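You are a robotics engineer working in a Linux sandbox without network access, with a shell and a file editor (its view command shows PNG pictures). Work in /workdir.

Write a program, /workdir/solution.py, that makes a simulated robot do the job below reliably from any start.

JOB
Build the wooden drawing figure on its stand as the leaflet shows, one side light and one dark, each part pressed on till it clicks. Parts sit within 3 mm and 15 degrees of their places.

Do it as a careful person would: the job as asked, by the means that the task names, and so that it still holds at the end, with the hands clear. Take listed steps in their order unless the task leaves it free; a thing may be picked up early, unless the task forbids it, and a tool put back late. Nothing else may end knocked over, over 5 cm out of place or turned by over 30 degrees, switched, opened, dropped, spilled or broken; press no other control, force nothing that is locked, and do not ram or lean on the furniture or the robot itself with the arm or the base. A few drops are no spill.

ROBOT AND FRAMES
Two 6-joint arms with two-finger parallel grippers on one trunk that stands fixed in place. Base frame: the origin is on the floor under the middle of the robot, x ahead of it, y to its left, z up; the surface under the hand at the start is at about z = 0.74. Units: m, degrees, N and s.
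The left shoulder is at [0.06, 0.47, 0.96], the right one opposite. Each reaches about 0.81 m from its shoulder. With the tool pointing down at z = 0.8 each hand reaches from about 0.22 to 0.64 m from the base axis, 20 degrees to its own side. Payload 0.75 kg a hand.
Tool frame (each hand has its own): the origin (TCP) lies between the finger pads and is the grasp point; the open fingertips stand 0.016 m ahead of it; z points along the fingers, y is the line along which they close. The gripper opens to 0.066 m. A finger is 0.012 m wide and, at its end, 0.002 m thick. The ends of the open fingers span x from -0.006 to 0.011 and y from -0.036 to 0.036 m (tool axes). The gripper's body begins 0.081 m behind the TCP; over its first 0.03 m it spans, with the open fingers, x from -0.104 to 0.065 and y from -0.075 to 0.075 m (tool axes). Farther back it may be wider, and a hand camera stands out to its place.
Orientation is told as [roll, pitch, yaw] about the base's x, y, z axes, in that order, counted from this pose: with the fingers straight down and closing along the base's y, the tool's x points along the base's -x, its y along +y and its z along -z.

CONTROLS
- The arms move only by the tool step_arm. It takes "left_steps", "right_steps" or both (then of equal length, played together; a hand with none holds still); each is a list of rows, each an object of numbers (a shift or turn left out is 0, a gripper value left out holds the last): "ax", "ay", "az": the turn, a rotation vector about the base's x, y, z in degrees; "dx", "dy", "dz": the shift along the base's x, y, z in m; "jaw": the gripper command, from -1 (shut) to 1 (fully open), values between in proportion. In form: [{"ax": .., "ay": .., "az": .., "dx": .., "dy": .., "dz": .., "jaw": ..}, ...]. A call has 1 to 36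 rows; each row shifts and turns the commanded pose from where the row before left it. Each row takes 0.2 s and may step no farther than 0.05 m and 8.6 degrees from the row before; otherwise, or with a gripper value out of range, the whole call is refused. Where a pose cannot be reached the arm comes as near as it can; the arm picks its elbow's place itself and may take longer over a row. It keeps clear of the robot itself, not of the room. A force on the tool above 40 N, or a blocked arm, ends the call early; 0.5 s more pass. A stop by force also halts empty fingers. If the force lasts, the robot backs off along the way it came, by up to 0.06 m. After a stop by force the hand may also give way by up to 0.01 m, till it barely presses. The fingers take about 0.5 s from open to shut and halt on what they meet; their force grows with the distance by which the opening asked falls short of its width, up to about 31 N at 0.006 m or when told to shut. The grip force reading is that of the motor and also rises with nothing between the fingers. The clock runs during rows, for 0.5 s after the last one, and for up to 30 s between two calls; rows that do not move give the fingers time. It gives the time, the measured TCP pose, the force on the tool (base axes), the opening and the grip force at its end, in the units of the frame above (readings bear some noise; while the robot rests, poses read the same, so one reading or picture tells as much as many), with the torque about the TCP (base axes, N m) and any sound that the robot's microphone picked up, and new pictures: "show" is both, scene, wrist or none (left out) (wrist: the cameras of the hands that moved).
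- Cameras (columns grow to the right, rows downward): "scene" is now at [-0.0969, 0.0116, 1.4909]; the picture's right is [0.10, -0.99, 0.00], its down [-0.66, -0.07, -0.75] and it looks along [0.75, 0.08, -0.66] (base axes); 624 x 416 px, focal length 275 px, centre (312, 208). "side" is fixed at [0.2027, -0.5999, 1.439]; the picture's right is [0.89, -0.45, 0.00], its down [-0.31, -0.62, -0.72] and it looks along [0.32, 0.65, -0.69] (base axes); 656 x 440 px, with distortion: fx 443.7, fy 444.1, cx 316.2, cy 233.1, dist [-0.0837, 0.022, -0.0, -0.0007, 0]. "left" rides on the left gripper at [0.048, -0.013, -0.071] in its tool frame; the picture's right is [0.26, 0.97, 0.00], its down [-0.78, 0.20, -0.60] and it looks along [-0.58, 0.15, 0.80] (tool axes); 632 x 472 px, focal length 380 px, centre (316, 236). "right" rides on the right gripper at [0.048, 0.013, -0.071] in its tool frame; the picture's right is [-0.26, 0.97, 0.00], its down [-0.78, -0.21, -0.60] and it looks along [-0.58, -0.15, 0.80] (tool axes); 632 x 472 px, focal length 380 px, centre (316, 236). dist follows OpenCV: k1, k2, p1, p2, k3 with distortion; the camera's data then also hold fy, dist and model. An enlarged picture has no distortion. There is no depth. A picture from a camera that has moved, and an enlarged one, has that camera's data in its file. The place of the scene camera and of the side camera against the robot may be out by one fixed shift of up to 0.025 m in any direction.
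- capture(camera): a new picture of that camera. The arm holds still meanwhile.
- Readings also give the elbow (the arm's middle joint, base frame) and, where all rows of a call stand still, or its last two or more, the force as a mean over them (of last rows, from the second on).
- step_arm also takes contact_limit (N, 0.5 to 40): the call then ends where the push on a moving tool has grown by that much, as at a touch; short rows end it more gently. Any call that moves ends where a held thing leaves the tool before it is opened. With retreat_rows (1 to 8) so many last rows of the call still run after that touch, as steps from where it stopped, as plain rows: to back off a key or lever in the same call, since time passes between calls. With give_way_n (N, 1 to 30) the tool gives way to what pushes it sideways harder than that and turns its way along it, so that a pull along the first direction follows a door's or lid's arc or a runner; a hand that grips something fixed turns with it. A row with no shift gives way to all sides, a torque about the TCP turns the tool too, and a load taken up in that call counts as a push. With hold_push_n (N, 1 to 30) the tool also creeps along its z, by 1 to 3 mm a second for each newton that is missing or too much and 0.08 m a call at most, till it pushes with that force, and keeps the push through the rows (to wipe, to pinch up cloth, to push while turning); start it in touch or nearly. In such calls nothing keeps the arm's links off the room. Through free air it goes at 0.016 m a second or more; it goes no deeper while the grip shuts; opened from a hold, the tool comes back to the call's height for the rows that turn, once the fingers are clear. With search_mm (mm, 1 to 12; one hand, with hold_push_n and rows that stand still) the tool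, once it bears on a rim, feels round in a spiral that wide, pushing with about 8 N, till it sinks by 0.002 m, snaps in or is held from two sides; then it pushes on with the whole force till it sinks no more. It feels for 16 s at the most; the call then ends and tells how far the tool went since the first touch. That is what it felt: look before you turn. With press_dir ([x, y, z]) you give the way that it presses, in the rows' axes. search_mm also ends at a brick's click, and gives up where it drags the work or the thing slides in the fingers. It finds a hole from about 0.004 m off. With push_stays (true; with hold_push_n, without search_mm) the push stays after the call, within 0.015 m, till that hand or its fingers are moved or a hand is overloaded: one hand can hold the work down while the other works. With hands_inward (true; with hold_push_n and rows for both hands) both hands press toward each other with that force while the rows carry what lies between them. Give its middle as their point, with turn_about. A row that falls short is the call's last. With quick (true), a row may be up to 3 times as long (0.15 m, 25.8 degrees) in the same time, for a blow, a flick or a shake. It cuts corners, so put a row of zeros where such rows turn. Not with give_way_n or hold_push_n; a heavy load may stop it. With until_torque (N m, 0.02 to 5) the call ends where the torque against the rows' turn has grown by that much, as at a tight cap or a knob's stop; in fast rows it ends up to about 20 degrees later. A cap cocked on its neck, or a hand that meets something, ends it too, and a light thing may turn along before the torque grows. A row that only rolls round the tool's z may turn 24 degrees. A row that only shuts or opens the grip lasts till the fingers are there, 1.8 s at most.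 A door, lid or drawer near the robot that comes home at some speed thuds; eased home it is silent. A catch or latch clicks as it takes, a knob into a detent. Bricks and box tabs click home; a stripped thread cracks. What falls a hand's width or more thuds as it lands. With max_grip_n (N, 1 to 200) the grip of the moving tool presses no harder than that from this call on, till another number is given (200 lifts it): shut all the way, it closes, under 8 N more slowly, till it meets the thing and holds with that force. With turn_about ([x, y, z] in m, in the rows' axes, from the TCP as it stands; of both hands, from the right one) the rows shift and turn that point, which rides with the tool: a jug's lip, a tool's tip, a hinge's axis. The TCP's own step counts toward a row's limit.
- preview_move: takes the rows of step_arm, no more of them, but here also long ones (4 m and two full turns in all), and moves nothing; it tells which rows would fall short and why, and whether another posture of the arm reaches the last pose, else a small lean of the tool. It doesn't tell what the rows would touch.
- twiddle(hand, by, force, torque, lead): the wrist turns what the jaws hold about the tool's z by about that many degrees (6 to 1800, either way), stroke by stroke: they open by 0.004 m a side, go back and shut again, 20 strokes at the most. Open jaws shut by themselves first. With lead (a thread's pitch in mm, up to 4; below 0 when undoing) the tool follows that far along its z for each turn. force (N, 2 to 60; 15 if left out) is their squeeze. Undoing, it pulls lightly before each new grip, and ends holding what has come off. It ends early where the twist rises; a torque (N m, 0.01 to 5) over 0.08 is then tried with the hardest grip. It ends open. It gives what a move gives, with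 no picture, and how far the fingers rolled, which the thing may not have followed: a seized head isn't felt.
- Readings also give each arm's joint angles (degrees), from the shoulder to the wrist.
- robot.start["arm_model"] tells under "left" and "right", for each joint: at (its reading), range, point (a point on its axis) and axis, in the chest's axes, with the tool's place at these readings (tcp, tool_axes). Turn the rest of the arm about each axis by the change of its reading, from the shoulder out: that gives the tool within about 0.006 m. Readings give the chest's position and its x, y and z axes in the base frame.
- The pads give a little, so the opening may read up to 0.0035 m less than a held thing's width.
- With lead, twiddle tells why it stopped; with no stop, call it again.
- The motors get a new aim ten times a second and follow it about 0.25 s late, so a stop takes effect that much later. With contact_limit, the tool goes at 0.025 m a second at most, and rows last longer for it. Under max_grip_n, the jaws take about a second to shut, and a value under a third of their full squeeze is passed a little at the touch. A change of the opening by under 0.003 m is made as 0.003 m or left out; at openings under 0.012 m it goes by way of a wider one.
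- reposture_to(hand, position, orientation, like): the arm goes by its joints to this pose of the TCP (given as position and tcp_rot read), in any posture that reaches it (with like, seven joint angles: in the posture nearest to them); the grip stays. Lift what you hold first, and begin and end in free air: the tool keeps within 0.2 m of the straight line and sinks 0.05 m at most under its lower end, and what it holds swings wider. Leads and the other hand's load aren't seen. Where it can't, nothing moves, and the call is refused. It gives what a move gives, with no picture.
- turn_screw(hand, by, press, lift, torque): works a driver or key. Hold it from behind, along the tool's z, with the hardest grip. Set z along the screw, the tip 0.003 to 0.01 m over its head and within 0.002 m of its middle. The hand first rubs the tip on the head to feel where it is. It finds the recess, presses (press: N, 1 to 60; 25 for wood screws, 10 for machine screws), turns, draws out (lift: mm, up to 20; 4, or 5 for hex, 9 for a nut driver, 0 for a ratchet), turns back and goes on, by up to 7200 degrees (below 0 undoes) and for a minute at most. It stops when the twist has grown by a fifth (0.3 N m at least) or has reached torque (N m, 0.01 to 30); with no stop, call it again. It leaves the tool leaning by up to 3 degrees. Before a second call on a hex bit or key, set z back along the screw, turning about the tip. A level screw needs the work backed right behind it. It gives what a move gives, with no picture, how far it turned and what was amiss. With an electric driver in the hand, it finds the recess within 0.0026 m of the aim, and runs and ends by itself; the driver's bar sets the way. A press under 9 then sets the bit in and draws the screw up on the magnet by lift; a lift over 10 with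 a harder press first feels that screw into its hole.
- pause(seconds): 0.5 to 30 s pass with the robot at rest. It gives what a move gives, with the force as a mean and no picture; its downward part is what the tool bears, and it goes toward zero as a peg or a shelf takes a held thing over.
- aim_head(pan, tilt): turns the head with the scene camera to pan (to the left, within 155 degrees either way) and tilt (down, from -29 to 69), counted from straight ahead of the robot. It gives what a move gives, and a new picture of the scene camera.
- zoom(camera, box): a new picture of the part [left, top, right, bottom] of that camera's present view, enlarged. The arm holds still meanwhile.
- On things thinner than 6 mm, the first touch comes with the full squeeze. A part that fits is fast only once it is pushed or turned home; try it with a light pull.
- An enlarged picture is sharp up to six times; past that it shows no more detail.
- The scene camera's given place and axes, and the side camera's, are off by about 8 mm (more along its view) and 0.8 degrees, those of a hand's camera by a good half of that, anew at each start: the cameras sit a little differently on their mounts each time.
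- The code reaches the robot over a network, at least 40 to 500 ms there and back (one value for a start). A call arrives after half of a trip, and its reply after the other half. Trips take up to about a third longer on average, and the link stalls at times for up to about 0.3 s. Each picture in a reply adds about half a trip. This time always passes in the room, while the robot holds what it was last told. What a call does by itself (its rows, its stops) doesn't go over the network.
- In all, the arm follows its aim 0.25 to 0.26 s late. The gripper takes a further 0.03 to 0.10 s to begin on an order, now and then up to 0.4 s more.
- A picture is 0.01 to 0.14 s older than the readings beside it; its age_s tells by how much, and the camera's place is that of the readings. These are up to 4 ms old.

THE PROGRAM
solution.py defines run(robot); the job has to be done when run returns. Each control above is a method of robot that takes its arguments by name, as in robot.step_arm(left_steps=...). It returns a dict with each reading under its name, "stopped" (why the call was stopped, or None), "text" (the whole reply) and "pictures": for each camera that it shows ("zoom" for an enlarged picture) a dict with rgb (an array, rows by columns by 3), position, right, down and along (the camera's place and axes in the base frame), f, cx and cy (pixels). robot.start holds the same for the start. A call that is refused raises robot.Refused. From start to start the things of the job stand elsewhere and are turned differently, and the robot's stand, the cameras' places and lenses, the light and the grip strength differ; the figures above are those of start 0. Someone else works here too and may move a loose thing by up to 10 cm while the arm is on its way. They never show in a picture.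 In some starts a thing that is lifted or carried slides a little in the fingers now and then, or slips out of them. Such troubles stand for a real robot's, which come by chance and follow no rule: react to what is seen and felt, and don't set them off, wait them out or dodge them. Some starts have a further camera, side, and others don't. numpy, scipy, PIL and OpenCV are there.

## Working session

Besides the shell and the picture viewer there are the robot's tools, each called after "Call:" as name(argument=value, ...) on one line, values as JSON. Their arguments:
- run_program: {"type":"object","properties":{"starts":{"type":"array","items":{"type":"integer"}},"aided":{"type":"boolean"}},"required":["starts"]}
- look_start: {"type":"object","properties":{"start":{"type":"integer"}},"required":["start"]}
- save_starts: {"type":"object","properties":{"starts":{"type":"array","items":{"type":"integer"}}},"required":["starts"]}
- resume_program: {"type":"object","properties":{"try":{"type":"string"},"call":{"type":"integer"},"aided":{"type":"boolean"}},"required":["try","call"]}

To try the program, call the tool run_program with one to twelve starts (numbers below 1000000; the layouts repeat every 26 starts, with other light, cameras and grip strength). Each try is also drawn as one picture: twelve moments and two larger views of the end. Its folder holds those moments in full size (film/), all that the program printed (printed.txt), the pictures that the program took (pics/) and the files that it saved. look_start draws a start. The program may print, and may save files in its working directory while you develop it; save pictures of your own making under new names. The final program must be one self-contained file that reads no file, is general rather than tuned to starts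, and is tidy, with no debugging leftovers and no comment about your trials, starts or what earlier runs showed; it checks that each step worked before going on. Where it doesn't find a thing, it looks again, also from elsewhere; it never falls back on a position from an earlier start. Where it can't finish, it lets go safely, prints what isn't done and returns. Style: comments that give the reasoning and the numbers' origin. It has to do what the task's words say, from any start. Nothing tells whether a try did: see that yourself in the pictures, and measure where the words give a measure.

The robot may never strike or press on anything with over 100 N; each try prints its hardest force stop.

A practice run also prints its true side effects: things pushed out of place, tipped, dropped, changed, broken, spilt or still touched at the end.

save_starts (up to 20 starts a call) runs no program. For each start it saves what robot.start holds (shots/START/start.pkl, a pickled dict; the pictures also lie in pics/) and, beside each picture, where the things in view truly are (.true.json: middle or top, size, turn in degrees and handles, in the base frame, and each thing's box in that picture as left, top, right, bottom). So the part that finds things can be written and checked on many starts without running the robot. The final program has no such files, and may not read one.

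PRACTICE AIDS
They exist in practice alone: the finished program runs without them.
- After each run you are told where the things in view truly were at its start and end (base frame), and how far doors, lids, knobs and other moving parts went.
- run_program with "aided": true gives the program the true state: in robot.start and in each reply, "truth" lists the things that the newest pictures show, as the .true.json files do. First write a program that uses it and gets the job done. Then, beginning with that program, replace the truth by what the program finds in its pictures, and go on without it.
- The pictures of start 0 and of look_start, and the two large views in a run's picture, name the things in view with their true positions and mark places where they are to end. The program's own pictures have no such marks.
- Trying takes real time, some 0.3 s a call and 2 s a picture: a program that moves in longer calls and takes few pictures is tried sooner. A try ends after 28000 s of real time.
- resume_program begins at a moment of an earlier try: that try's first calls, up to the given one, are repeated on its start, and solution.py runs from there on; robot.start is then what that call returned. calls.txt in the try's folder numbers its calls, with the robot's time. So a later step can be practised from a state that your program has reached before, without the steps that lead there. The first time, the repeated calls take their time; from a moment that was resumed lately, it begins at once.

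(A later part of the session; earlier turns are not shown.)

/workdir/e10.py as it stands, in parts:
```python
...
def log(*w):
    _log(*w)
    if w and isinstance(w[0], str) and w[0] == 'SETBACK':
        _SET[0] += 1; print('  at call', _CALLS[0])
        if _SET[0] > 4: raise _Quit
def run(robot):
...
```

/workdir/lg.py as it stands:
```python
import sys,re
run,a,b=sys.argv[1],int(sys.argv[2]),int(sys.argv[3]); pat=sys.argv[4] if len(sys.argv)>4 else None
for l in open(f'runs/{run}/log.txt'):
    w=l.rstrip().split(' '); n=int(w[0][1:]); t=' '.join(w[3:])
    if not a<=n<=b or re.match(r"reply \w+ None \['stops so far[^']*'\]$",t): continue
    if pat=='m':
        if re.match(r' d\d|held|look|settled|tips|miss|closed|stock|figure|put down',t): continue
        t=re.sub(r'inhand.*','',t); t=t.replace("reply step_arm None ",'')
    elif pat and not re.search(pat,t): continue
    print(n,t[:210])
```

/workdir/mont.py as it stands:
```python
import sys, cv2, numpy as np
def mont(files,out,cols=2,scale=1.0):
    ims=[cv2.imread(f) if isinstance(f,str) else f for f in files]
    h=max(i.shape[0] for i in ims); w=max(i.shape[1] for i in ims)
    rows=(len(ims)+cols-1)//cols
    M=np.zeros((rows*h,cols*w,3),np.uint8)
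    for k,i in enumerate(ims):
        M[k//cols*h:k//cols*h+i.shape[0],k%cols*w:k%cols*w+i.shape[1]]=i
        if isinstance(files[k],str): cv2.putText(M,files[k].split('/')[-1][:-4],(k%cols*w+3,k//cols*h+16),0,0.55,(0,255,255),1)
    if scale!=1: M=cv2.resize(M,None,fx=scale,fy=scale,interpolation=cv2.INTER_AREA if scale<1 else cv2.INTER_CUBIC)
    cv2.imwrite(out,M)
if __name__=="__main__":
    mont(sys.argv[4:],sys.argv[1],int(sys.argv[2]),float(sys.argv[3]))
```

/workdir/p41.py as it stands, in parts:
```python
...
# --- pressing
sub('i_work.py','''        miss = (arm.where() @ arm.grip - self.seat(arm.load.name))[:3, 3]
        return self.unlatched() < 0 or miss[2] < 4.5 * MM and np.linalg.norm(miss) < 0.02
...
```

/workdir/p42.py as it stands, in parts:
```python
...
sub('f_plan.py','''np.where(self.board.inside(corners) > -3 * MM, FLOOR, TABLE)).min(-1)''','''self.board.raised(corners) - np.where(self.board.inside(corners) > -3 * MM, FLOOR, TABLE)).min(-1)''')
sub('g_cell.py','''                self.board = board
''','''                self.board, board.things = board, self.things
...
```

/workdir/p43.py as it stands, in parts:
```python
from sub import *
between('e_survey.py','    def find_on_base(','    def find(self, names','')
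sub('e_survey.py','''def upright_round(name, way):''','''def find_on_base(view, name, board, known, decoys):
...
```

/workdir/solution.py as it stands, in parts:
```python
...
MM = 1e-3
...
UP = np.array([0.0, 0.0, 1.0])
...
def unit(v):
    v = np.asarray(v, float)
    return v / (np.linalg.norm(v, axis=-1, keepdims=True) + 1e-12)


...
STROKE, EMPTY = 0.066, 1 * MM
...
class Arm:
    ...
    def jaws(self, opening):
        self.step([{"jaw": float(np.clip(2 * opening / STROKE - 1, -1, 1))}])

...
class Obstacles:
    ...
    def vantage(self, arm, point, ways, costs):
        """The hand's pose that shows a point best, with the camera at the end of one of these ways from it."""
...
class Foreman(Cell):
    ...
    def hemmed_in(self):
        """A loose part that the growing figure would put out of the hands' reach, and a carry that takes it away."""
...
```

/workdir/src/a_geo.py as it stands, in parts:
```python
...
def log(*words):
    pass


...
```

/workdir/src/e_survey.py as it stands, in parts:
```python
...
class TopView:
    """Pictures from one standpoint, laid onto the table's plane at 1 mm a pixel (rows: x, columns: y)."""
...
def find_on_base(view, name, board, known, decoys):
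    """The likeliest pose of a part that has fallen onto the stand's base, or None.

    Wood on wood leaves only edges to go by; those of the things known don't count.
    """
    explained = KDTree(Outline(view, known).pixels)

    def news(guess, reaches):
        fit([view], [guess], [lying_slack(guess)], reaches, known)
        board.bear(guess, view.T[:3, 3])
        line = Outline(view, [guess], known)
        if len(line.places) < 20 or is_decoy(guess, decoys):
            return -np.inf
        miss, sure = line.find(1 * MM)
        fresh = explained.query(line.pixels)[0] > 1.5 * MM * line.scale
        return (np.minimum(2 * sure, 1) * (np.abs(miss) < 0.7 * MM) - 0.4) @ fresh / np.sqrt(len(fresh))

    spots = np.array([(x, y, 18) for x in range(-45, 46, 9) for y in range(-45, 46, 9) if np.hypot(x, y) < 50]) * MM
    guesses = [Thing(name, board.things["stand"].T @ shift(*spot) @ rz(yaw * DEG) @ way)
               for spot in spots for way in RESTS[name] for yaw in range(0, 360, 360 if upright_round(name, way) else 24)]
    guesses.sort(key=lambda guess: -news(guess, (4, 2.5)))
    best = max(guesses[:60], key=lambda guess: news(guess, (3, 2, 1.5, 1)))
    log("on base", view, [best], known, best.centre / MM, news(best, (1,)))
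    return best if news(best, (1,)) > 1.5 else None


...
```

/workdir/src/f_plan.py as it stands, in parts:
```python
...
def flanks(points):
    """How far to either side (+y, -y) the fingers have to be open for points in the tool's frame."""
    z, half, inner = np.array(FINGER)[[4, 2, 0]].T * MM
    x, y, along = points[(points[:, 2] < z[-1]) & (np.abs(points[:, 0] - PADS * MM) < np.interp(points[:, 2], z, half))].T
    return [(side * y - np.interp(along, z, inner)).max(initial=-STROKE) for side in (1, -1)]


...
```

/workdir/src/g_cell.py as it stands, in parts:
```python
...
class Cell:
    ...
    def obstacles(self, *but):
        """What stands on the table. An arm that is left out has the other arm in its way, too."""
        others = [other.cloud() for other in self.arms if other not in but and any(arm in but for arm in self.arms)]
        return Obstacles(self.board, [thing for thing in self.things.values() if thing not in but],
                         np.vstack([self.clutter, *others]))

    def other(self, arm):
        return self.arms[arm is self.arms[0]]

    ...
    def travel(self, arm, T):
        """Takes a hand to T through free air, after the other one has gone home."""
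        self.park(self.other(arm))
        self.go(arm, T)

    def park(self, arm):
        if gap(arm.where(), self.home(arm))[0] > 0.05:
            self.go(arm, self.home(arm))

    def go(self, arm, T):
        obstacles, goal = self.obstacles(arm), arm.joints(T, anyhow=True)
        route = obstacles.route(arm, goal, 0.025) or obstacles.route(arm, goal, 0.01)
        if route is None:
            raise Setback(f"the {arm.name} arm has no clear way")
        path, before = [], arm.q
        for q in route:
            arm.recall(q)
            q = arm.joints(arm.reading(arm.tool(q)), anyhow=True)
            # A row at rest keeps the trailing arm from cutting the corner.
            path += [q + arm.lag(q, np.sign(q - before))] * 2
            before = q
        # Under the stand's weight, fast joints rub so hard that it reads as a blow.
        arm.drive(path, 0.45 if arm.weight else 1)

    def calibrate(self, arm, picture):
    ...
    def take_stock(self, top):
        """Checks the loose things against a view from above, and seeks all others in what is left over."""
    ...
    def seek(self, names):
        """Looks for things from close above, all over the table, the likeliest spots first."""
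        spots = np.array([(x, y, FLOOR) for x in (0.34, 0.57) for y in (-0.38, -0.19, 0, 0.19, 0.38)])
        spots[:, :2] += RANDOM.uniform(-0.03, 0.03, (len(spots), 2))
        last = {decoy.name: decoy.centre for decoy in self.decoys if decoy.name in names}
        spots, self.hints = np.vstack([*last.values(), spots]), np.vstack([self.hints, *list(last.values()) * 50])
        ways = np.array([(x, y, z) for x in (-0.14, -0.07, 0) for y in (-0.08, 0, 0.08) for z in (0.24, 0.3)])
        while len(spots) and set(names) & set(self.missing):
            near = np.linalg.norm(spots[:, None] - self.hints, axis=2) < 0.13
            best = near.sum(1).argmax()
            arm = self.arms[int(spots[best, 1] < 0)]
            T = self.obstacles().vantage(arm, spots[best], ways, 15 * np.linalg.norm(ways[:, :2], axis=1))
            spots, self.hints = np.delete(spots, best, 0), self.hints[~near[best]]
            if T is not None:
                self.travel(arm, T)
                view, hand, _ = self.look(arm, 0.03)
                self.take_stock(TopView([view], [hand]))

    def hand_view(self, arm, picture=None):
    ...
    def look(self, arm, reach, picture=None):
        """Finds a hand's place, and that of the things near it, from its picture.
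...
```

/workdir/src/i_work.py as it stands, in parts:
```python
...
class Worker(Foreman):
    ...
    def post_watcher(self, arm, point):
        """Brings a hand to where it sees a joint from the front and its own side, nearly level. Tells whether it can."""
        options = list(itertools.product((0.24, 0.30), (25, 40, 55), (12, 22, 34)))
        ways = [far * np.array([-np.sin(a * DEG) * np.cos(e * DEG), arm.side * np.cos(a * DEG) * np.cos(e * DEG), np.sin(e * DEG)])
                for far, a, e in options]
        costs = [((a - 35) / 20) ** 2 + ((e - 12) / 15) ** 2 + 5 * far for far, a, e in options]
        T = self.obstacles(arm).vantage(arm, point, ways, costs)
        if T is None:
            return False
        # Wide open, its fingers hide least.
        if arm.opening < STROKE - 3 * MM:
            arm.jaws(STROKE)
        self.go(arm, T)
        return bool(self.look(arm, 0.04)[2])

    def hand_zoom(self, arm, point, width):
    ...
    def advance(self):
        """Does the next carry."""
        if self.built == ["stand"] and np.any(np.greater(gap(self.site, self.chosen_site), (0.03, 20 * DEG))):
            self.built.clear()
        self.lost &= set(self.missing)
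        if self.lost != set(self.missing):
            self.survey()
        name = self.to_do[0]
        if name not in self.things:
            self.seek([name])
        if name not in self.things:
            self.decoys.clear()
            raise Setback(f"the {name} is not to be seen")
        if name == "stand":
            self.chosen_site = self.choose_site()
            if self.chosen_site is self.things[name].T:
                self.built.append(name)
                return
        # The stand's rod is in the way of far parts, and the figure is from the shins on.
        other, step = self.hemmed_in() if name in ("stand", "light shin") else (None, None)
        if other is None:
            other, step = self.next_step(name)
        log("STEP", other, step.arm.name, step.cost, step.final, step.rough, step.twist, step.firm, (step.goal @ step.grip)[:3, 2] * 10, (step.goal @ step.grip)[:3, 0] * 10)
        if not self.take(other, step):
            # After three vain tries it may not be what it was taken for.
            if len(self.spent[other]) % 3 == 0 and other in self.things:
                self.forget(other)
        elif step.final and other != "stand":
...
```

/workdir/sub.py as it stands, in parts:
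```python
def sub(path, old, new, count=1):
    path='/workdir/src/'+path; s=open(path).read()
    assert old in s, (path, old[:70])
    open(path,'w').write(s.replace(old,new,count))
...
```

View /workdir/v/a.png

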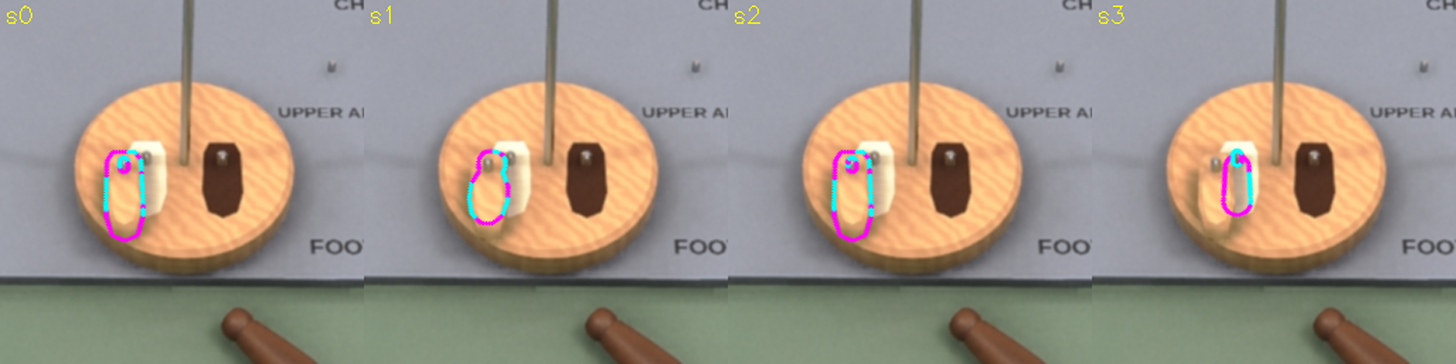

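```bash
cd /workdir && export OMP_NUM_THREADS=1 && cat > p44.py <<'E'
from sub import *
sub('e_survey.py','news(best, (1,)) > 1.5','news(best, (1,)) > 0.3')
sub('i_work.py','''        # Wide open, its fingers hide least.
        if arm.opening < STROKE - 3 * MM:
            arm.jaws(STROKE)
        self.go(arm, T)
        return bool(self.look(arm, 0.04)[2])
''','''        return bool(self.look_from(arm, T, 0.04)[2])
''')
sub('g_cell.py','''                self.travel(arm, T)
                view, hand, _ = self.look(arm, 0.03)
                self.take_stock(TopView([view], [hand]))
''','''                self.park(self.other(arm))
                view, hand, _ = self.look_from(arm, T, 0.03)
                self.take_stock(TopView([view], [hand]))

    def seek_on_base(self, name):
        """Looks at the stand's base from either side, low enough for a part on it to show its shaded flanks."""
        for arm in self.arms:
            ways = 0.2 * unit([(x, arm.side * y, z) for x in (-1, -0.4) for y in (0.4, 1) for z in (0.7, 1)])
            T = self.obstacles().vantage(arm, self.things["stand"].T[:3, 3] + 0.02 * UP, ways, 10 * ways[:, 2])
            if T is not None and name not in self.things:
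                self.park(self.other(arm))
                view, hand, _ = self.look_from(arm, T, 0.03)
                if thing := find_on_base(view, name, self.board, [hand, *self.things.values()], self.decoys):
                    self.things[name] = thing

    def look_from(self, arm, T, reach):
        """Takes an empty hand to T and looks. Wide open, its fingers hide least."""
        if arm.opening < STROKE - 3 * MM:
            arm.jaws(STROKE)
        self.go(arm, T)
        return self.look(arm, reach)
''')
sub('i_work.py','''            self.seek([name])
''','''            self.seek([name])
        if name not in self.things and self.built:
            self.seek_on_base(name)
''')
sub('i_work.py','''        other, step = self.hemmed_in() if name in ("stand", "light shin") else (None, None)''','''        other, step = self.hemmed_in() if name in ("stand", "light foot", "light shin") else (None, None)''')
E
python3 p44.py && sed -i 's/if _SET\[0\] > 4/if _SET[0] > 6/' e10.py && ./build.sh e10.py && python3 lint.py solution.py; cat t19.py; timeout 500 python3 t20.py 2>&1 | tail -12 | cut -c1-250
```

```text
unused bearers_of other
unused fingers side
unused fit sign
unused guesses k
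unused second_guess at
unused flanks inner
unused flanks x
unused flanks y
unused flanks along
unused begin T
unused take_stock held
unused clearings goal
unused put_aside middle
unused f w
never used persistent_id
never used persistent_load
unused global sys
from dev import *
from t18 import play
c=state('034_start37',9); c.things['light foot'].T=pickle.load(open('v/foot.pkl','rb'))
print(play(c))
for s in (1,2,4,5): 
    c=cell(f'states/start{s}/state.pkl'); c.built=[]
    for name in ORDER:
        if name not in c.things: c.things[name]=Thing(name,shift(.4,.42 if 'light' in name else -.42,TABLE)@RESTS[name][0])
    print(s,play(c),flush=True)
7 19s [ 0.46 -0.08] 21 lifo:r21>(0.37,-0.22,l) lifo:r10>(0.42,-0.24,u) lifo:r7 dafo:r15>(0.43,-0.25,u) dafo:r5 Hliha~0,-4:l13>(0.41,0.28,l) Hhi:r5>(0.50,-0.28,l) lish:l0 dash:r3 lith:l0 dath:r1 hi:r2 ch:r21>(0.38,-0.20,u) ch:r2 he:l0 liupar:l5 daupar
10 23s [0.43 0.03] 22 Hch:r21>(0.31,-0.28,l) Hhi:l3>(0.40,0.22,l) st~1,0:l8[15>-90 z-0.8] lifo:l20>(0.41,0.28,l) lifo:l8>(0.41,0.30,u) lifo:l6 dafo:r14>(0.52,-0.17,u) dafo:r9 lish:l0 dash:r1 lith:l1 dath:r0 hi:l2 ch:r7>(0.41,-0.31,u) ch:r2 he:l0 liup
12 51s [0.51 0.05] 23 Hdash:r0>(0.42,-0.26,l) Hdath:l15>(0.41,0.18,l) Hdafo:l22>(0.45,0.28,l) Hch:r14>(0.49,-0.24,l) st~1,0:l2[-3>-90 z-0.9] lifo:l14>(0.38,0.30,u) lifo:l5 dafo:l13>(0.37,0.29,u) dafo:l7 lish:l0 dash:r0 lith:l10 dath:l15 hi:l2 ch:r12 
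14 17s [ 0.43 -0.  ] 22 Hlifo:l22>(0.47,0.17,l) st:l0[-41>-90 z-1.0] lifo:l8>(0.47,0.18,u) lifo:l5 dafo:r13>(0.42,-0.25,u) dafo:r10 lish:l1 dash:r0 lith:l0 dath:r1 hi:r3 ch:r20>(0.27,-0.22,l) ch:r8>(0.30,-0.20,u) ch:r2 he:l0 liupar:l3 daupar:r1 lifa:
16 27s [0.46 0.03] 20 lifo:l22>(0.35,0.16,l) lifo:l11>(0.36,0.16,u) lifo:l7 dafo:r16>(0.46,-0.19,u) dafo:r9 Hch:r10>(0.41,-0.34,u) lish:l0 dash:r2 lith:l0 dath:r1 hi:l4>(0.43,0.26,l) hi:l1 ch:r2 he:l0 liupar:l0 daupar:r0 lifa:l1 dafa:r0 liha:l6 daha:
```

Call:
run_program(starts=[37,8,17,18])

```text
start 37: the program ran to its end; ended at 1569 s after 1031 calls; force stops 0; side effects: none; picture: runs/037_start37/film.png
truly, at the start (base frame, m): weighted figure stand middle [0.33, 0.175, 0.826], turned 160.0 degrees; light foot middle [0.63, 0.046, 0.753], turned 2.0 degrees; light shin middle [0.381, 0.303, 0.757], turned -138.0 degrees; light thigh middle [0.516, 0.337, 0.759], turned 176.0 degrees; dark foot middle [0.394, 0.011, 0.758], turned 13.0 degrees; dark shin middle [0.461, -0.155, 0.757], turned 168.0 degrees; dark thigh middle [0.473, -0.229, 0.759], turned -73.0 degrees; hips middle [0.636, 0.132, 0.756], turned 33.0 degrees; chest middle [0.612, -0.041, 0.764], turned 76.0 degrees; head middle [0.577, 0.289, 0.772], turned -89.0 degrees; light upper arm middle [0.466, 0.171, 0.757], turned -117.0 degrees; light forearm middle [0.477, 0.386, 0.746], turned 84.0 degrees; light hand middle [0.653, 0.234, 0.746], turned 129.0 degrees; dark upper arm middle [0.388, -0.142, 0.757], turned 176.0 degrees; dark forearm middle [0.481, -0.078, 0.755], turned -139.0 degrees; dark hand middle [0.537, -0.196, 0.755], turned 148.0 degrees
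truly, at the end (base frame, m): weighted figure stand middle [0.433, -0.003, 0.83], turned -90.0 degrees; light foot middle [0.423, 0.016, 0.781], turned -89.0 degrees; light shin middle [0.433, 0.016, 0.817], turned 68.0 degrees; light thigh middle [0.433, 0.016, 0.876], turned 71.0 degrees; dark foot middle [0.423, -0.022, 0.781], turned -90.0 degrees; dark shin middle [0.434, -0.022, 0.817], turned -106.0 degrees; dark thigh middle [0.434, -0.022, 0.876], turned -101.0 degrees; hips middle [0.433, -0.003, 0.924], turned 91.0 degrees; chest middle [0.433, -0.003, 0.972], turned -91.0 degrees; head middle [0.433, -0.003, 1.024], turned -104.0 degrees; light upper arm middle [0.434, 0.034, 1.024], turned 76.0 degrees; light forearm middle [0.434, 0.034, 1.066], turned -161.0 degrees; light hand middle [0.665, 0.015, 0.746], turned 9.0 degrees; dark upper arm middle [0.433, -0.04, 1.024], turned -102.0 degrees; dark forearm middle [0.433, -0.04, 1.066], turned -111.0 degrees; dark hand middle [0.538, -0.196, 0.755], turned 148.0 degrees
Setback at the stand: the left arm was stopped (stopped in row 7 (left hand): the held thing left the tool; the commanded pose is now the measured one).
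  at call 45
Setback at the light hand: the left arm was stopped (stopped in row 4 (left hand): the held thing left the tool; the commanded pose is now the measured one).
  at call 956
Setback at the light hand: no hand can take the light hand.
  at call 973
Setback at the light hand: no hand can take the light hand.
  at call 985
Setback at the light hand: no hand can take the light hand.
  at call 1004
Setback at the light hand: no hand can take the light hand.
  at call 1016
Setback at the light hand: no hand can take the light hand.
  at call 1031
1031 calls 3051 s

start 8: the program ran to its end; ended at 1936 s after 1160 calls; force stops 0; side effects: none; picture: runs/037_start8/film.png
truly, at the start (base frame, m): weighted figure stand middle [0.462, -0.03, 0.83], turned -90.0 degrees; light foot middle [0.314, -0.187, 0.757], turned -179.0 degrees; light shin middle [0.299, 0.116, 0.751], turned -129.0 degrees; light thigh middle [0.588, 0.242, 0.755], turned 43.0 degrees; dark foot middle [0.367, -0.14, 0.761], turned -90.0 degrees; dark shin middle [0.473, -0.182, 0.757], turned -74.0 degrees; dark thigh middle [0.539, -0.12, 0.759], turned -72.0 degrees; hips middle [0.581, -0.009, 0.756], turned -107.0 degrees; chest middle [0.307, 0.021, 0.76], turned -159.0 degrees; head middle [0.527, 0.19, 0.772], turned -90.0 degrees; light upper arm middle [0.443, 0.294, 0.748], turned 34.0 degrees; light forearm middle [0.53, 0.149, 0.755], turned -23.0 degrees; light hand middle [0.29, 0.238, 0.746], turned -171.0 degrees; dark upper arm middle [0.344, -0.105, 0.757], turned -82.0 degrees; dark forearm middle [0.404, -0.186, 0.755], turned 29.0 degrees; dark hand middle [0.576, -0.197, 0.751], turned -104.0 degrees
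truly, at the end (base frame, m): weighted figure stand middle [0.465, -0.03, 0.83], turned -88.0 degrees; light foot middle [0.454, -0.011, 0.781], turned -88.0 degrees; light shin middle [0.465, -0.011, 0.817], turned -68.0 degrees; light thigh middle [0.465, -0.011, 0.876], turned 118.0 degrees; dark foot middle [0.456, -0.049, 0.781], turned -86.0 degrees; dark shin middle [0.466, -0.049, 0.817], turned -73.0 degrees; dark thigh middle [0.466, -0.049, 0.876], turned -75.0 degrees; hips middle [0.465, -0.03, 0.924], turned 90.0 degrees; chest middle [0.465, -0.03, 0.972], turned 91.0 degrees; head middle [0.465, -0.03, 1.024], turned -103.0 degrees; light upper arm middle [0.466, 0.012, 1.024], turned -171.0 degrees; light forearm middle [0.468, 0.019, 1.066], turned -178.0 degrees; light hand middle [0.469, 0.024, 1.097], turned 27.0 degrees; dark upper arm middle [0.466, -0.067, 1.023], turned -76.0 degrees; dark forearm middle [0.466, -0.067, 1.066], turned -108.0 degrees; dark hand middle [0.584, -0.195, 0.747], turned -125.0 degrees
Setback at the dark foot: the dark foot doesn't go down its pin.
  at call 215
Setback at the light shin: the left arm was stopped (out of reach).
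  at call 371
Setback at the light hand: the left arm was stopped (stopped in row 5 (left hand): the held thing left the tool; the commanded pose is now the measured one).
  at call 959
Setback at the light hand: the left arm was stopped (stopped in row 1 (left hand): the held thing left the tool; the commanded pose is now the measured one).
  at call 1031
Setback at the light upper arm: the light upper arm is not to be seen.
  at call 1076
Setback at the light upper arm: the light upper arm is not to be seen.
  at call 1117
Setback at the light upper arm: the light upper arm is not to be seen.
  at call 1160
1160 calls 4517 s

start 17: the program ran to its end; ended at 2420 s after 1181 calls; force stops 0; side effects: figure light hand on the floor; picture: runs/037_start17/film.png
truly, at the start (base frame, m): weighted figure stand middle [0.468, 0.033, 0.83], turned -89.0 degrees; light foot middle [0.292, -0.009, 0.749], turned -55.0 degrees; light shin middle [0.292, 0.147, 0.749], turned 78.0 degrees; light thigh middle [0.615, 0.23, 0.75], turned 63.0 degrees; dark foot middle [0.403, -0.085, 0.758], turned 88.0 degrees; dark shin middle [0.413, -0.187, 0.757], turned 98.0 degrees; dark thigh middle [0.348, -0.25, 0.759], turned -71.0 degrees; hips middle [0.594, 0.017, 0.755], turned -123.0 degrees; chest middle [0.63, -0.138, 0.755], turned -78.0 degrees; head middle [0.529, 0.254, 0.772], turned -89.0 degrees; light upper arm middle [0.596, -0.046, 0.751], turned 70.0 degrees; light forearm middle [0.274, 0.288, 0.746], turned 119.0 degrees; light hand middle [0.483, 0.306, 0.755], turned -35.0 degrees; dark upper arm middle [0.369, -0.172, 0.757], turned 104.0 degrees; dark forearm middle [0.379, -0.008, 0.755], turned 68.0 degrees; dark hand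 middle [0.367, 0.103, 0.755], turned -167.0 degrees
truly, at the end (base frame, m): weighted figure stand middle [0.462, 0.039, 0.83], turned -78.0 degrees; light foot middle [0.448, 0.055, 0.781], turned -81.0 degrees; light shin middle [0.459, 0.057, 0.817], turned 86.0 degrees; light thigh middle [0.458, 0.057, 0.876], turned 119.0 degrees; dark foot middle [0.456, 0.018, 0.781], turned -78.0 degrees; dark shin middle [0.466, 0.02, 0.817], turned -64.0 degrees; dark thigh middle [0.466, 0.02, 0.876], turned -59.0 degrees; hips middle [0.462, 0.039, 0.924], turned 103.0 degrees; chest middle [0.462, 0.039, 0.972], turned -77.0 degrees; head middle [0.462, 0.039, 1.024], turned -81.0 degrees; light upper arm middle [0.454, 0.075, 1.024], turned 77.0 degrees; light forearm middle [0.454, 0.075, 1.066], turned 77.0 degrees; light hand middle [0.17, 0.386, 0.006], turned 131.0 degrees; dark upper arm middle [0.471, 0.003, 1.024], turned -69.0 degrees; dark forearm middle [0.471, 0.003, 1.066], turned -102.0 degrees; dark hand middle [0.413, -0.308, 0.746], turned 177.0 degrees
Setback at the light foot: the right arm was stopped (stopped in row 3 (right hand): the held thing left the tool; the commanded pose is now the measured one).
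  at call 94
Setback at the light hand: the light hand and its seat don't show where they should.
  at call 903
Setback at the light hand: the left arm was stopped (stopped in row 27 (left hand): the held thing left the tool; the commanded pose is now the measured one).
  at call 939
Setback at the light hand: the left arm was stopped (stopped in row 9 (left hand): the held thing left the tool; the commanded pose is now the measured one).
  at call 992
Setback at the light hand: no hand can take the light hand.
  at call 1018
Setback at the light hand: the light hand is not to be seen.
  at call 1100
Setback at the light hand: the light hand is not to be seen.
  at call 1181
1181 calls 5304 s

start 18: the program ran to its end; ended at 1922 s after 1137 calls; force stops 1, the hardest at 40 N; side effects: none; picture: runs/037_start18/film.png
truly, at the start (base frame, m): weighted figure stand middle [0.533, 0.087, 0.83], turned -2.0 degrees; light foot middle [0.402, 0.402, 0.749], turned 103.0 degrees; light shin middle [0.424, 0.31, 0.757], turned -85.0 degrees; light thigh middle [0.6, 0.248, 0.75], turned -70.0 degrees; dark foot middle [0.332, -0.02, 0.758], turned 53.0 degrees; dark shin middle [0.391, -0.119, 0.757], turned -6.0 degrees; dark thigh middle [0.494, -0.254, 0.754], turned -162.0 degrees; hips middle [0.359, 0.101, 0.764], turned 75.0 degrees; chest middle [0.556, 0.185, 0.764], turned 162.0 degrees; head middle [0.527, 0.29, 0.772], turned -90.0 degrees; light upper arm middle [0.623, -0.038, 0.748], turned -160.0 degrees; light forearm middle [0.593, 0.36, 0.746], turned 14.0 degrees; light hand middle [0.599, 0.299, 0.746], turned -11.0 degrees; dark upper arm middle [0.44, -0.061, 0.757], turned -21.0 degrees; dark forearm middle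 [0.342, -0.112, 0.755], turned 6.0 degrees; dark hand middle [0.56, -0.009, 0.754], turned -79.0 degrees
truly, at the end (base frame, m): weighted figure stand middle [0.415, 0.03, 0.83], turned -92.0 degrees; light foot middle [0.405, 0.049, 0.781], turned -91.0 degrees; light shin middle [0.415, 0.049, 0.817], turned 102.0 degrees; light thigh middle [0.415, 0.049, 0.876], turned 110.0 degrees; dark foot middle [0.404, 0.011, 0.781], turned -92.0 degrees; dark shin middle [0.414, 0.011, 0.817], turned -70.0 degrees; dark thigh middle [0.414, 0.011, 0.876], turned 68.0 degrees; hips middle [0.415, 0.03, 0.924], turned 89.0 degrees; chest middle [0.415, 0.03, 0.972], turned 88.0 degrees; head middle [0.415, 0.03, 1.024], turned -89.0 degrees; light upper arm middle [0.416, 0.067, 1.023], turned -18.0 degrees; light forearm middle [0.416, 0.067, 1.066], turned 105.0 degrees; light hand middle [0.416, 0.067, 1.098], turned 89.0 degrees; dark upper arm middle [0.413, -0.007, 1.023], turned -103.0 degrees; dark forearm middle [0.413, -0.007, 1.066], turned -76.0 degrees; dark hand middle [0.413, -0.007, 1.098], turned 87.0 degrees
Setback at the stand: the right arm was stopped (out of reach).
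  at call 84
Setback at the dark foot: the right arm was stopped (stopped in row 5 (right hand): the force on the tool passed its limit at 40 N (the readings are from after the stop); the commanded pose is now the measured one).
  at call 341
All parts are on their pins, but 2 of them weren't heard to click.
1137 calls 3292 s
```

```bash
cd /workdir; python3 lg.py 037_start37 905 975 | grep -v " d[0-9]* .*:.*:.*:.*:" | cut -c1-170 | tail -22; echo; python3 lg.py 037_start17 860 1000 'STEP|SETB|closed|held|sight|push|dip|down|heard|BUILT' | cut -c1-150
```

```text
926 look left d369 bo:0.83 [3.1 -4.2 -0.8] [-1.1 0.0 -1.5]
928 look left d370 bo:0.82 [3.1 -4.2 -0.8] [-1.1 0.0 -1.5]
929 put down 1 [-0.1 0.2 0.2] [-9.3 7.8 5.9]
933 look left d371 liha:0.87 bo:0.86 [3.8 -5.0 0.7] [-1.4 -0.5 -2.1]
933 STEP light hand left 7.88 True False [0.5 0.0] False [8.3 0.1 -5.6] [5.6 0.1 8.3]
936 look left d372 liha:0.88 [3.5 -7.6 2.5] [1.1 -0.9 -1.4]
938 look left d373 liha:0.90 [4.3 -7.3 1.2] [1.1 -0.9 -1.4]
940 look left d374 liha:0.93 [4.5 -7.3 1.0] [1.2 -0.9 -1.5]
941 miss [-0.2 -0.4 0.0] [0.1 -0.0 0.0] tips 0.51 lean [7.2 3.8 -0.0]
942 closed 5 18.20 16.90
943 closed 16 17.50 16.90
945 held d375 liha:0.91 [-0.1 0.2 0.6] [-0.1 -0.2 -2.2] 17.50 1
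953 held d379 liha:0.77 [0.1 -0.0 0.1] [0.1 0.0 -0.0] 17.50 1
955 hypotheses [-0.0 -0.0 -0.0] 101.21
955 hypotheses [0.0 -0.0 0.0] 151.93
955 hypotheses [-0.2 -0.9 -3.0] 413.22 413.77
955 sight [2.8 -33.2 54.3] [0.4 -0.2 0.7] off [4.7 -4.3 0.9] [-0.0 0.9 -1.6] site [433.6 -6.6 751.7] [-0.3 0.3 -89.6]
956 reply step_arm stopped in row 4 (left hand): the held thing left the tool; the commanded pose is now the measured one ['heard: thud', 'stopped in row 4 (left hand): t
956 SETBACK the left arm was stopped (stopped in row 4 (left hand): the held thing left the tool; the commanded pose is now the measured one)
970 stock doubtful [] MISSING ['light hand']
973 stock doubtful [] light hand:1.37 MISSING []
973 SETBACK no hand can take the light hand

866 held d353 liha:0.91 [-0.0 0.0 0.2] [-0.1 -0.1 0.1] 17.40 1
868 sight [-4.7 -36.4 57.4] [3.5 -1.9 0.1] off [-2.8 -2.9 8.0] [-0.5 -0.9 -0.1] site [458.7 37.3 751.5] [-0.3 0.2 -75.7]
871 held d357 liha:0.92 [-0.0 -0.0 -0.0] [-0.0 0.2 -0.0] 17.40 1
873 sight [-0.9 0.7 14.8] [-0.6 -0.1 1.3] off [-1.1 -2.6 5.6] [-1.0 -1.3 -0.2] site [459.3 37.3 751.5] [-0.2 0.3 -75.7]
881 dip [0.1 0.2 5.3] [-7.0 12.3 -2.8]
882 down [0.0 1.1 4.9] [-3.0 5.8 2.8]
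883 push 3 [-0.2 1.1 4.4] [-5.1 10.1 3.3] 17.40
884 held d361 liha:0.87 [-0.2 0.1 -0.1] [-0.4 0.3 0.4] 17.40 1
886 sight [-1.3 1.7 5.4] [-0.7 2.7 1.6] off [-0.2 -1.4 5.4] [-1.0 -1.5 -0.1] site [459.5 37.5 751.5] [-0.2 0.3 -75.6]
889 push 3 [-3.2 0.9 4.7] [-4.3 9.9 4.6] 17.10
890 push 6 [-2.7 1.4 4.7] [-3.4 5.4 8.3] 17.10
891 push 9 [-2.5 1.6 4.4] [0.6 -4.0 15.7] 17.10
892 push 12 [-2.7 1.8 4.2] [0.4 -2.9 19.4] 17.10
893 push 15 [0.9 -6.1 -32.2] [1.0 -1.8 4.2] 8.40
895 held d365 liha:0.40 [-8.7 -0.8 -2.1] [2.7 -10.5 -1.1] 8.40 10
898 held d369 liha:0.42 [-8.5 -0.5 -1.9] [3.0 -10.0 -1.8] 8.40 10
903 SETBACK the light hand and its seat don't show where they should
911 put down 1 [-4.4 -7.7 0.5] [-8.6 4.4 11.8]
925 STEP light hand left 9.19 True False [0.5 0.0] False [8.0 2.1 -5.6] [5.5 1.4 8.3]
934 closed 5 18.00 16.90
935 closed 16 17.70 16.90
937 held d381 liha:0.73 [-0.1 -0.1 0.7] [-0.7 1.0 2.2] 17.70 1
939 reply step_arm stopped in row 27 (left hand): the held thing left the tool; the commanded pose is now the measured one ['heard: thud', 'stopped in
939 SETBACK the left arm was stopped (stopped in row 27 (left hand): the held thing left the tool; the commanded pose is now the measured one)
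952 STEP light hand left 13.46 False True [0.0 0.0] False [-0.1 -5.9 -8.1] [-0.2 -8.1 5.9]
964 closed 5 35.70 35.06
965 closed 8 35.70 35.06
967 held d388 liha:0.85 [1.7 0.2 0.5] [1.5 1.3 -0.5] 36.50 1
973 put down 1 [-2.1 -0.2 -0.9] [-6.1 1.2 4.2]
977 STEP light hand left 9.15 True False [0.5 0.0] False [9.1 2.2 -3.5] [-3.4 -0.8 -9.4]
987 closed 5 17.70 16.82
988 closed 16 17.40 16.82
990 held d395 liha:0.92 [0.1 0.1 -0.4] [-0.5 -1.4 -1.8] 17.40 1
992 reply step_arm stopped in row 9 (left hand): the held thing left the tool; the commanded pose is now the measured one ['heard: thud, thud, thud', 
992 SETBACK the left arm was stopped (stopped in row 9 (left hand): the held thing left the tool; the commanded pose is now the measured one)
```

```bash
cd /workdir && python3 lg.py 037_start8 905 1080 'STEP|SETB|closed|held|sight|push|dip|down|heard|BUILT|check' | cut -c1-150
```

```text
909 held d384 dafa:0.77 [0.1 0.0 0.1] [0.1 0.3 -0.2] 11.10 1
911 sight [37.9 6.6 50.1] [0.9 -0.5 -0.2] off [3.3 1.6 -4.0] [0.9 0.5 0.6] site [466.2 -28.3 750.8] [-0.5 0.5 -89.9]
915 held d388 dafa:0.81 [0.0 0.0 0.0] [0.0 0.0 -0.1] 11.10 1
917 sight [-0.9 -1.5 13.9] [-0.7 -1.0 0.9] off [2.8 2.2 -4.8] [0.1 0.0 0.3] site [465.3 -28.5 750.9] [-0.5 0.4 -89.9]
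924 held d392 dafa:0.79 [-0.1 0.0 0.1] [0.1 -0.1 -0.1] 11.10 1
926 sight [-0.1 -0.5 13.5] [-0.8 -0.9 0.8] off [3.0 1.6 -4.8] [-0.2 -0.2 0.3] site [464.9 -28.5 750.9] [-0.5 0.5 -89.8]
928 dip [-0.2 1.2 4.3] [-4.6 -1.6 1.1]
929 down [0.1 0.0 1.3] [4.8 1.4 5.4]
930 held d396 dafa:0.79 [-0.1 -0.0 0.0] [0.0 -0.1 -0.1] 11.10 1
932 sight [-0.5 0.0 1.2] [-2.2 -0.9 0.5] off [2.9 1.4 -5.2] [-0.1 -0.6 0.0] site [464.9 -28.7 750.9] [-0.5 0.5 -89.9]
934 push 3 [-0.5 -0.1 0.8] [-7.0 -4.3 4.5] 11.10
935 reply step_arm None ['heard: snap']
935 push 6 [-1.0 1.5 0.0] [-7.4 -6.0 8.3] 11.10
936 push 9 [-1.0 1.6 0.0] [-2.2 -2.3 11.7] 11.10
937 push 12 [-0.9 1.6 0.0] [0.4 -0.4 17.9] 11.10
938 push 15 [-0.9 1.7 0.0] [-5.3 -2.7 18.9] 11.10
940 held d400 dafa:0.72 [-0.0 -0.0 0.0] [0.1 0.1 -0.2] 11.10 1
942 sight [-0.9 0.2 0.4] [-2.3 -1.6 -0.6] off [1.4 1.6 -5.0] [0.6 -0.6 -0.5] site [464.7 -28.7 750.9] [-0.5 0.5 -89.7]
946 BUILT dark forearm 2 [-0.0 0.0 0.0]
946 STEP light hand left 10.49 True False [0.5 0.0] False [8.8 0.0 -4.8] [-4.8 -0.0 -8.8]
957 closed 5 17.60 16.83
958 closed 16 17.20 16.83
959 reply step_arm stopped in row 5 (left hand): the held thing left the tool; the commanded pose is now the measured one ['stopped in row 5 (left han
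959 SETBACK the left arm was stopped (stopped in row 5 (left hand): the held thing left the tool; the commanded pose is now the measured one)
972 check d408 st:0.67 lifo:0.31 dafo:0.61 lish:0.46 dash:0.76 lith:0.73 dath:0.80 hi:0.75 ch:0.76 he:0.75 liupar:0.78 daupar:0.84 lifa:0.70 dafa:0.74
972 STEP light hand left 8.51 True False [0.5 0.0] False [8.8 0.0 -4.8] [4.8 0.0 8.8]
981 closed 5 18.10 16.83
982 closed 16 17.60 16.83
984 held d412 liha:0.78 [-0.3 -0.1 1.1] [-1.4 -1.2 -2.1] 17.60 1
991 held d416 liha:0.73 [0.1 -0.0 0.0] [-0.0 -0.1 -0.0] 17.60 1
993 sight [7.4 -41.5 46.3] [-0.7 -1.5 -5.0] off [-1.1 -3.7 -0.9] [-2.1 -1.8 0.6] site [464.6 -28.6 750.9] [-0.5 0.5 -89.1]
998 held d420 liha:0.78 [0.0 -0.0 -0.0] [-0.0 -0.1 -0.1] 17.60 1
1000 sight [-3.1 -2.6 14.9] [0.2 -0.1 0.6] off [-0.7 -3.5 -3.8] [-1.6 -2.0 0.5] site [464.5 -28.9 750.9] [-0.5 0.5 -89.2]
1009 held d424 liha:0.81 [0.0 0.0 0.0] [0.0 0.3 -0.0] 17.60 1
1011 sight [-2.1 -1.3 11.0] [0.3 0.3 1.5] off [-0.3 -3.6 -4.0] [-1.5 -2.1 0.4] site [464.5 -29.0 750.9] [-0.5 0.5 -89.3]
1016 dip [0.9 0.3 4.6] [-2.8 5.0 0.8]
1017 down [0.5 0.8 1.6] [3.0 -6.5 7.9]
1018 held d428 liha:0.78 [0.0 0.0 0.1] [0.0 0.2 -0.0] 17.60 1
1020 sight [0.0 0.3 0.6] [0.5 1.7 3.0] off [-0.2 -3.5 -5.3] [-1.3 -2.2 0.4] site [464.6 -28.6 750.9] [-0.5 0.5 -89.4]
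1021 reply step_arm None ['heard: snap']
1022 push 3 [1.2 -0.2 -0.1] [-4.7 11.5 1.3] 17.20
1023 push 6 [1.0 -0.2 -0.1] [1.8 -3.3 11.1] 17.20
1024 push 9 [1.8 0.5 0.1] [-4.6 7.9 9.6] 17.20
1025 push 12 [2.2 0.6 0.1] [0.2 0.6 16.1] 17.20
1026 push 15 [4.0 -0.5 -14.3] [0.4 -1.8 7.4] 12.30
1027 reply step_arm stopped in row 1 (left hand): the held thing left the tool; the commanded pose is now the measured one ['stopped in row 1 (left ha
1031 SETBACK the left arm was stopped (stopped in row 1 (left hand): the held thing left the tool; the commanded pose is now the measured one)
1042 check d433 st:0.67 lifo:0.31 dafo:0.59 lish:0.44 dash:0.77 lith:0.75 dath:0.80 hi:0.77 ch:0.77 he:0.71 liupar:0.16 daupar:0.85 lifa:0.03 dafa:0.7
1076 SETBACK the light upper arm is not to be seen
```

```bash
cd /workdir && cat > t27.py <<'E'
import re,glob,sys
# one line per mounted part
for run in sys.argv[1:]:
    print(run); cur=''
    for l in open('runs/'+run+'/log.txt'):
        w=l.rstrip().split(' ')
        if len(w)<4: continue
        z=lambda: re.findall(r'\[([^\]]*)\]',l)[0].split()
        if w[3]=='STEP': cur=w[0]
        if w[3]=='push': cur+=' %s:%s'%(w[4],z()[2])
        if w[3] in('dip','down'): cur+=' %s%s'%(w[3][:2],z()[2])
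        if w[3]=='reply' and 'heard' in l: cur+=' <'+re.findall(r"heard: ([^']*)",l)[0]+'>'
        if w[3]=='sight' and ' di' in cur: cur+=' s(%s)'%','.join(z())
        if w[3]=='SETBACK': cur+=' SETBACK'
        if w[3]=='BUILT':
            if len(cur)>75 or '<snap>' not in cur: print('  ',' '.join(w[4:-3]),cur)
            cur=''
E
python3 t27.py 037_start8 037_start18 037_start17 037_start37 | cut -c1-420
```

```text
037_start8
   dark foot 0 c237 di7.6 do7.5 3:6.6 s(-1.3,2.1,7.9) s(-2.3,3.3,17.4) s(-2.6,2.1,15.7) s(-0.6,1.3,11.2) s(-0.9,1.4,11.8) s(-1.3,1.4,12.9) di6.4 do6.2 3:5.1 s(-0.6,-1.3,4.2) 3:-0.9 6:-0.9 9:-1.0 12:-0.9 15:-0.9 s(-0.3,-0.9,-1.5) s(-0.1,-1.0,0.1) 3:-0.4 6:-0.5 9:-0.6 <snap> 12:-1.4
   light upper arm 1 c687 di5.0 do0.1 s(0.1,0.1,-0.1) 3:-0.5 6:-0.4 9:-0.6 12:-0.6 15:-0.5 s(0.2,0.1,-0.1) s(0.3,-0.1,-0.4) 3:-0.7 6:-0.7 9:-0.7 12:-0.7 15:-0.9 s(0.4,-0.2,-0.4)
   dark upper arm 2 c764 di5.4 do5.2 3:-0.1 s(-0.4,0.0,0.1) 3:-0.1 6:-0.1 9:0.0 12:0.0 15:-0.1 s(-0.5,0.0,0.1) s(-0.5,0.0,0.3) 3:0.1 6:0.4 9:0.1 12:0.1 15:-0.0 s(-0.4,0.0,0.1)
   light forearm 2 c838 di6.2 do1.1 s(0.1,-0.4,1.0) 3:0.3 <snap> 6:-0.7 9:-0.7 12:-0.7 15:-3.4 s(-0.0,0.1,-0.2)
   dark forearm 2 c889 di4.3 do1.3 s(-0.5,0.0,1.2) 3:0.8 <snap> 6:0.0 9:0.0 12:0.0 15:0.0 s(-0.9,0.2,0.4)
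037_start18
   light foot 0 c227 di5.8 do1.5 s(0.6,-0.8,0.9) 3:1.0 6:1.0 9:1.0 <snap> 12:0.9 <pop> s(0.6,-0.7,0.7) s(0.5,0.7,1.2) 3:1.2 6:1.2 9:1.1 12:0.9 <snap> 15:0.4
   light upper arm 1 c781 di5.1 do0.7 s(0.1,0.2,1.2) 3:-1.0 6:-1.1 9:-1.1 12:-1.5 15:-1.6 s(0.0,0.1,-0.6) s(0.1,0.0,-0.2) 3:-0.9 6:-1.2 9:-1.4 12:-1.6 15:-1.7 s(0.0,-0.0,-0.6)
   dark upper arm 2 c853 di5.1 do4.6 3:-0.2 s(-0.4,-0.1,0.2) 3:-0.2 6:-0.5 9:-0.5 12:-0.6 15:-0.7 s(-0.5,-0.2,0.2) s(-0.6,-0.2,0.0) 3:-0.6 6:-0.8 9:-0.9 12:-0.9 15:-0.9 s(-0.6,-0.0,-0.2)
   light forearm 2 c928 di3.4 do1.7 s(0.3,0.0,1.2) 3:1.3 <snap> 6:0.2 9:0.2 12:0.2 15:0.2 s(0.4,-0.0,0.1)
   dark forearm 2 c980 di5.4 do1.2 s(-0.3,-0.2,1.4) 3:0.9 <snap> 6:-0.2 9:-0.3 12:-0.3 15:-0.4 s(-0.3,0.2,0.5)
   light hand 2 c1034 di2.6 do2.0 s(0.4,-0.0,1.3) 3:1.5 <snap> 6:0.3 9:0.3 12:0.2 15:0.1 s(0.2,-0.0,-0.2)
   dark hand 2 c1082 di6.9 do1.1 s(0.5,0.0,1.4) 3:1.0 <snap> 6:-0.2 9:-0.1 12:-0.1 15:-0.5 s(-0.2,-0.1,0.3)
037_start17
   light foot 0 c172 di6.6 do2.3 s(0.2,-0.6,2.1) 3:0.3 6:0.2 9:0.2 <snap> 12:0.0 <pop> s(0.4,-0.1,0.2) <snap>
037_start37
   dark foot 0 c242 di7.8 do7.5 3:6.2 s(-1.8,2.6,8.0) s(-0.5,2.1,14.1) s(-1.7,1.6,12.6) di7.0 do6.3 3:1.0 s(-0.1,-0.6,0.4) 3:0.4 6:0.5 9:0.3 12:0.2 <snap> 15:0.2 <pop> s(-1.5,-0.9,1.4) 3:1.4 6:1.3 9:1.1 <snap> 12:0.3
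```

```bash
cd /workdir && python3 lg.py 037_start18 0 720 'STEP chest|check' | cut -c1-130; python3 lg.py 037_start8 0 720 'STEP chest' | cut -c1-130; python3 lg.py 037_start18 0 720 'ch:' | grep -o "^[0-9]* [a-z ]*d[0-9]*\|ch:[0-9.]*" | paste - - | tail -32 | tr '\n' ';'; ls runs/037_start18/film | tail -3
```

```text
309 check d092 st:0.73 lifo:0.48
356 check d104 st:0.72 lifo:0.39
387 check d114 st:0.73 lifo:0.45
695 STEP chest left 11.91 True False [0.0 0.0] False [9.4 -0.3 -3.4] [-3.4 0.1 -9.4]
9 STEP chest left 14.36 False False [0.0 0.0] False [1.6 2.8 -9.5] [4.7 8.2 3.3]
605 STEP chest left 11.91 True False [0.0 0.0] False [9.4 -0.3 -3.4] [-3.4 0.1 -9.4]
11 look left d001	ch:0.88;56 look left d016	ch:0.75;101 look right d025	ch:0.72;103 look right d026	ch:0.07;105 look right d027	ch:0.05;110 look right d028	ch:0.70;155 look left d040	ch:0.88;157 look left d041	ch:0.87;159 look left d042	ch:0.86;186 look left d047	ch:0.65;206 look left d053	ch:0.91;242 look left d066	ch:0.64;427 look right d127	ch:0.76;430 look left d128	ch:0.69;540 look right d177	ch:0.73;626 look right d215	ch:0.87;656 look left d229	ch:0.78;671 look right d235	ch:0.87;699 look left d248	ch:0.83;701 look left d249	ch:0.86;703 look left d250	ch:0.83;708 held d251	ch:0.90;714 held d255	ch:0.84;716  d256	ch:0.79;716  d257	ch:0.79;716  d258	ch:0.79;09_1406s.png
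10_1732s.png
11_1922s.png
```

```bash
cd /workdir && python3 mont.py v/a.png 3 0.8 runs/037_start18/d248.jpg runs/037_start18/d251.jpg runs/037_start18/d256.jpg runs/037_start18/d001.jpg runs/037_start18/d257.jpg $(ls runs/037_start18/d*.jpg | tail -1); ls start0/pics
```

```text
000_left.json
000_left.png
000_right.json
000_right.png
000_scene.json
000_scene.png
000_side.json
000_side.png
```

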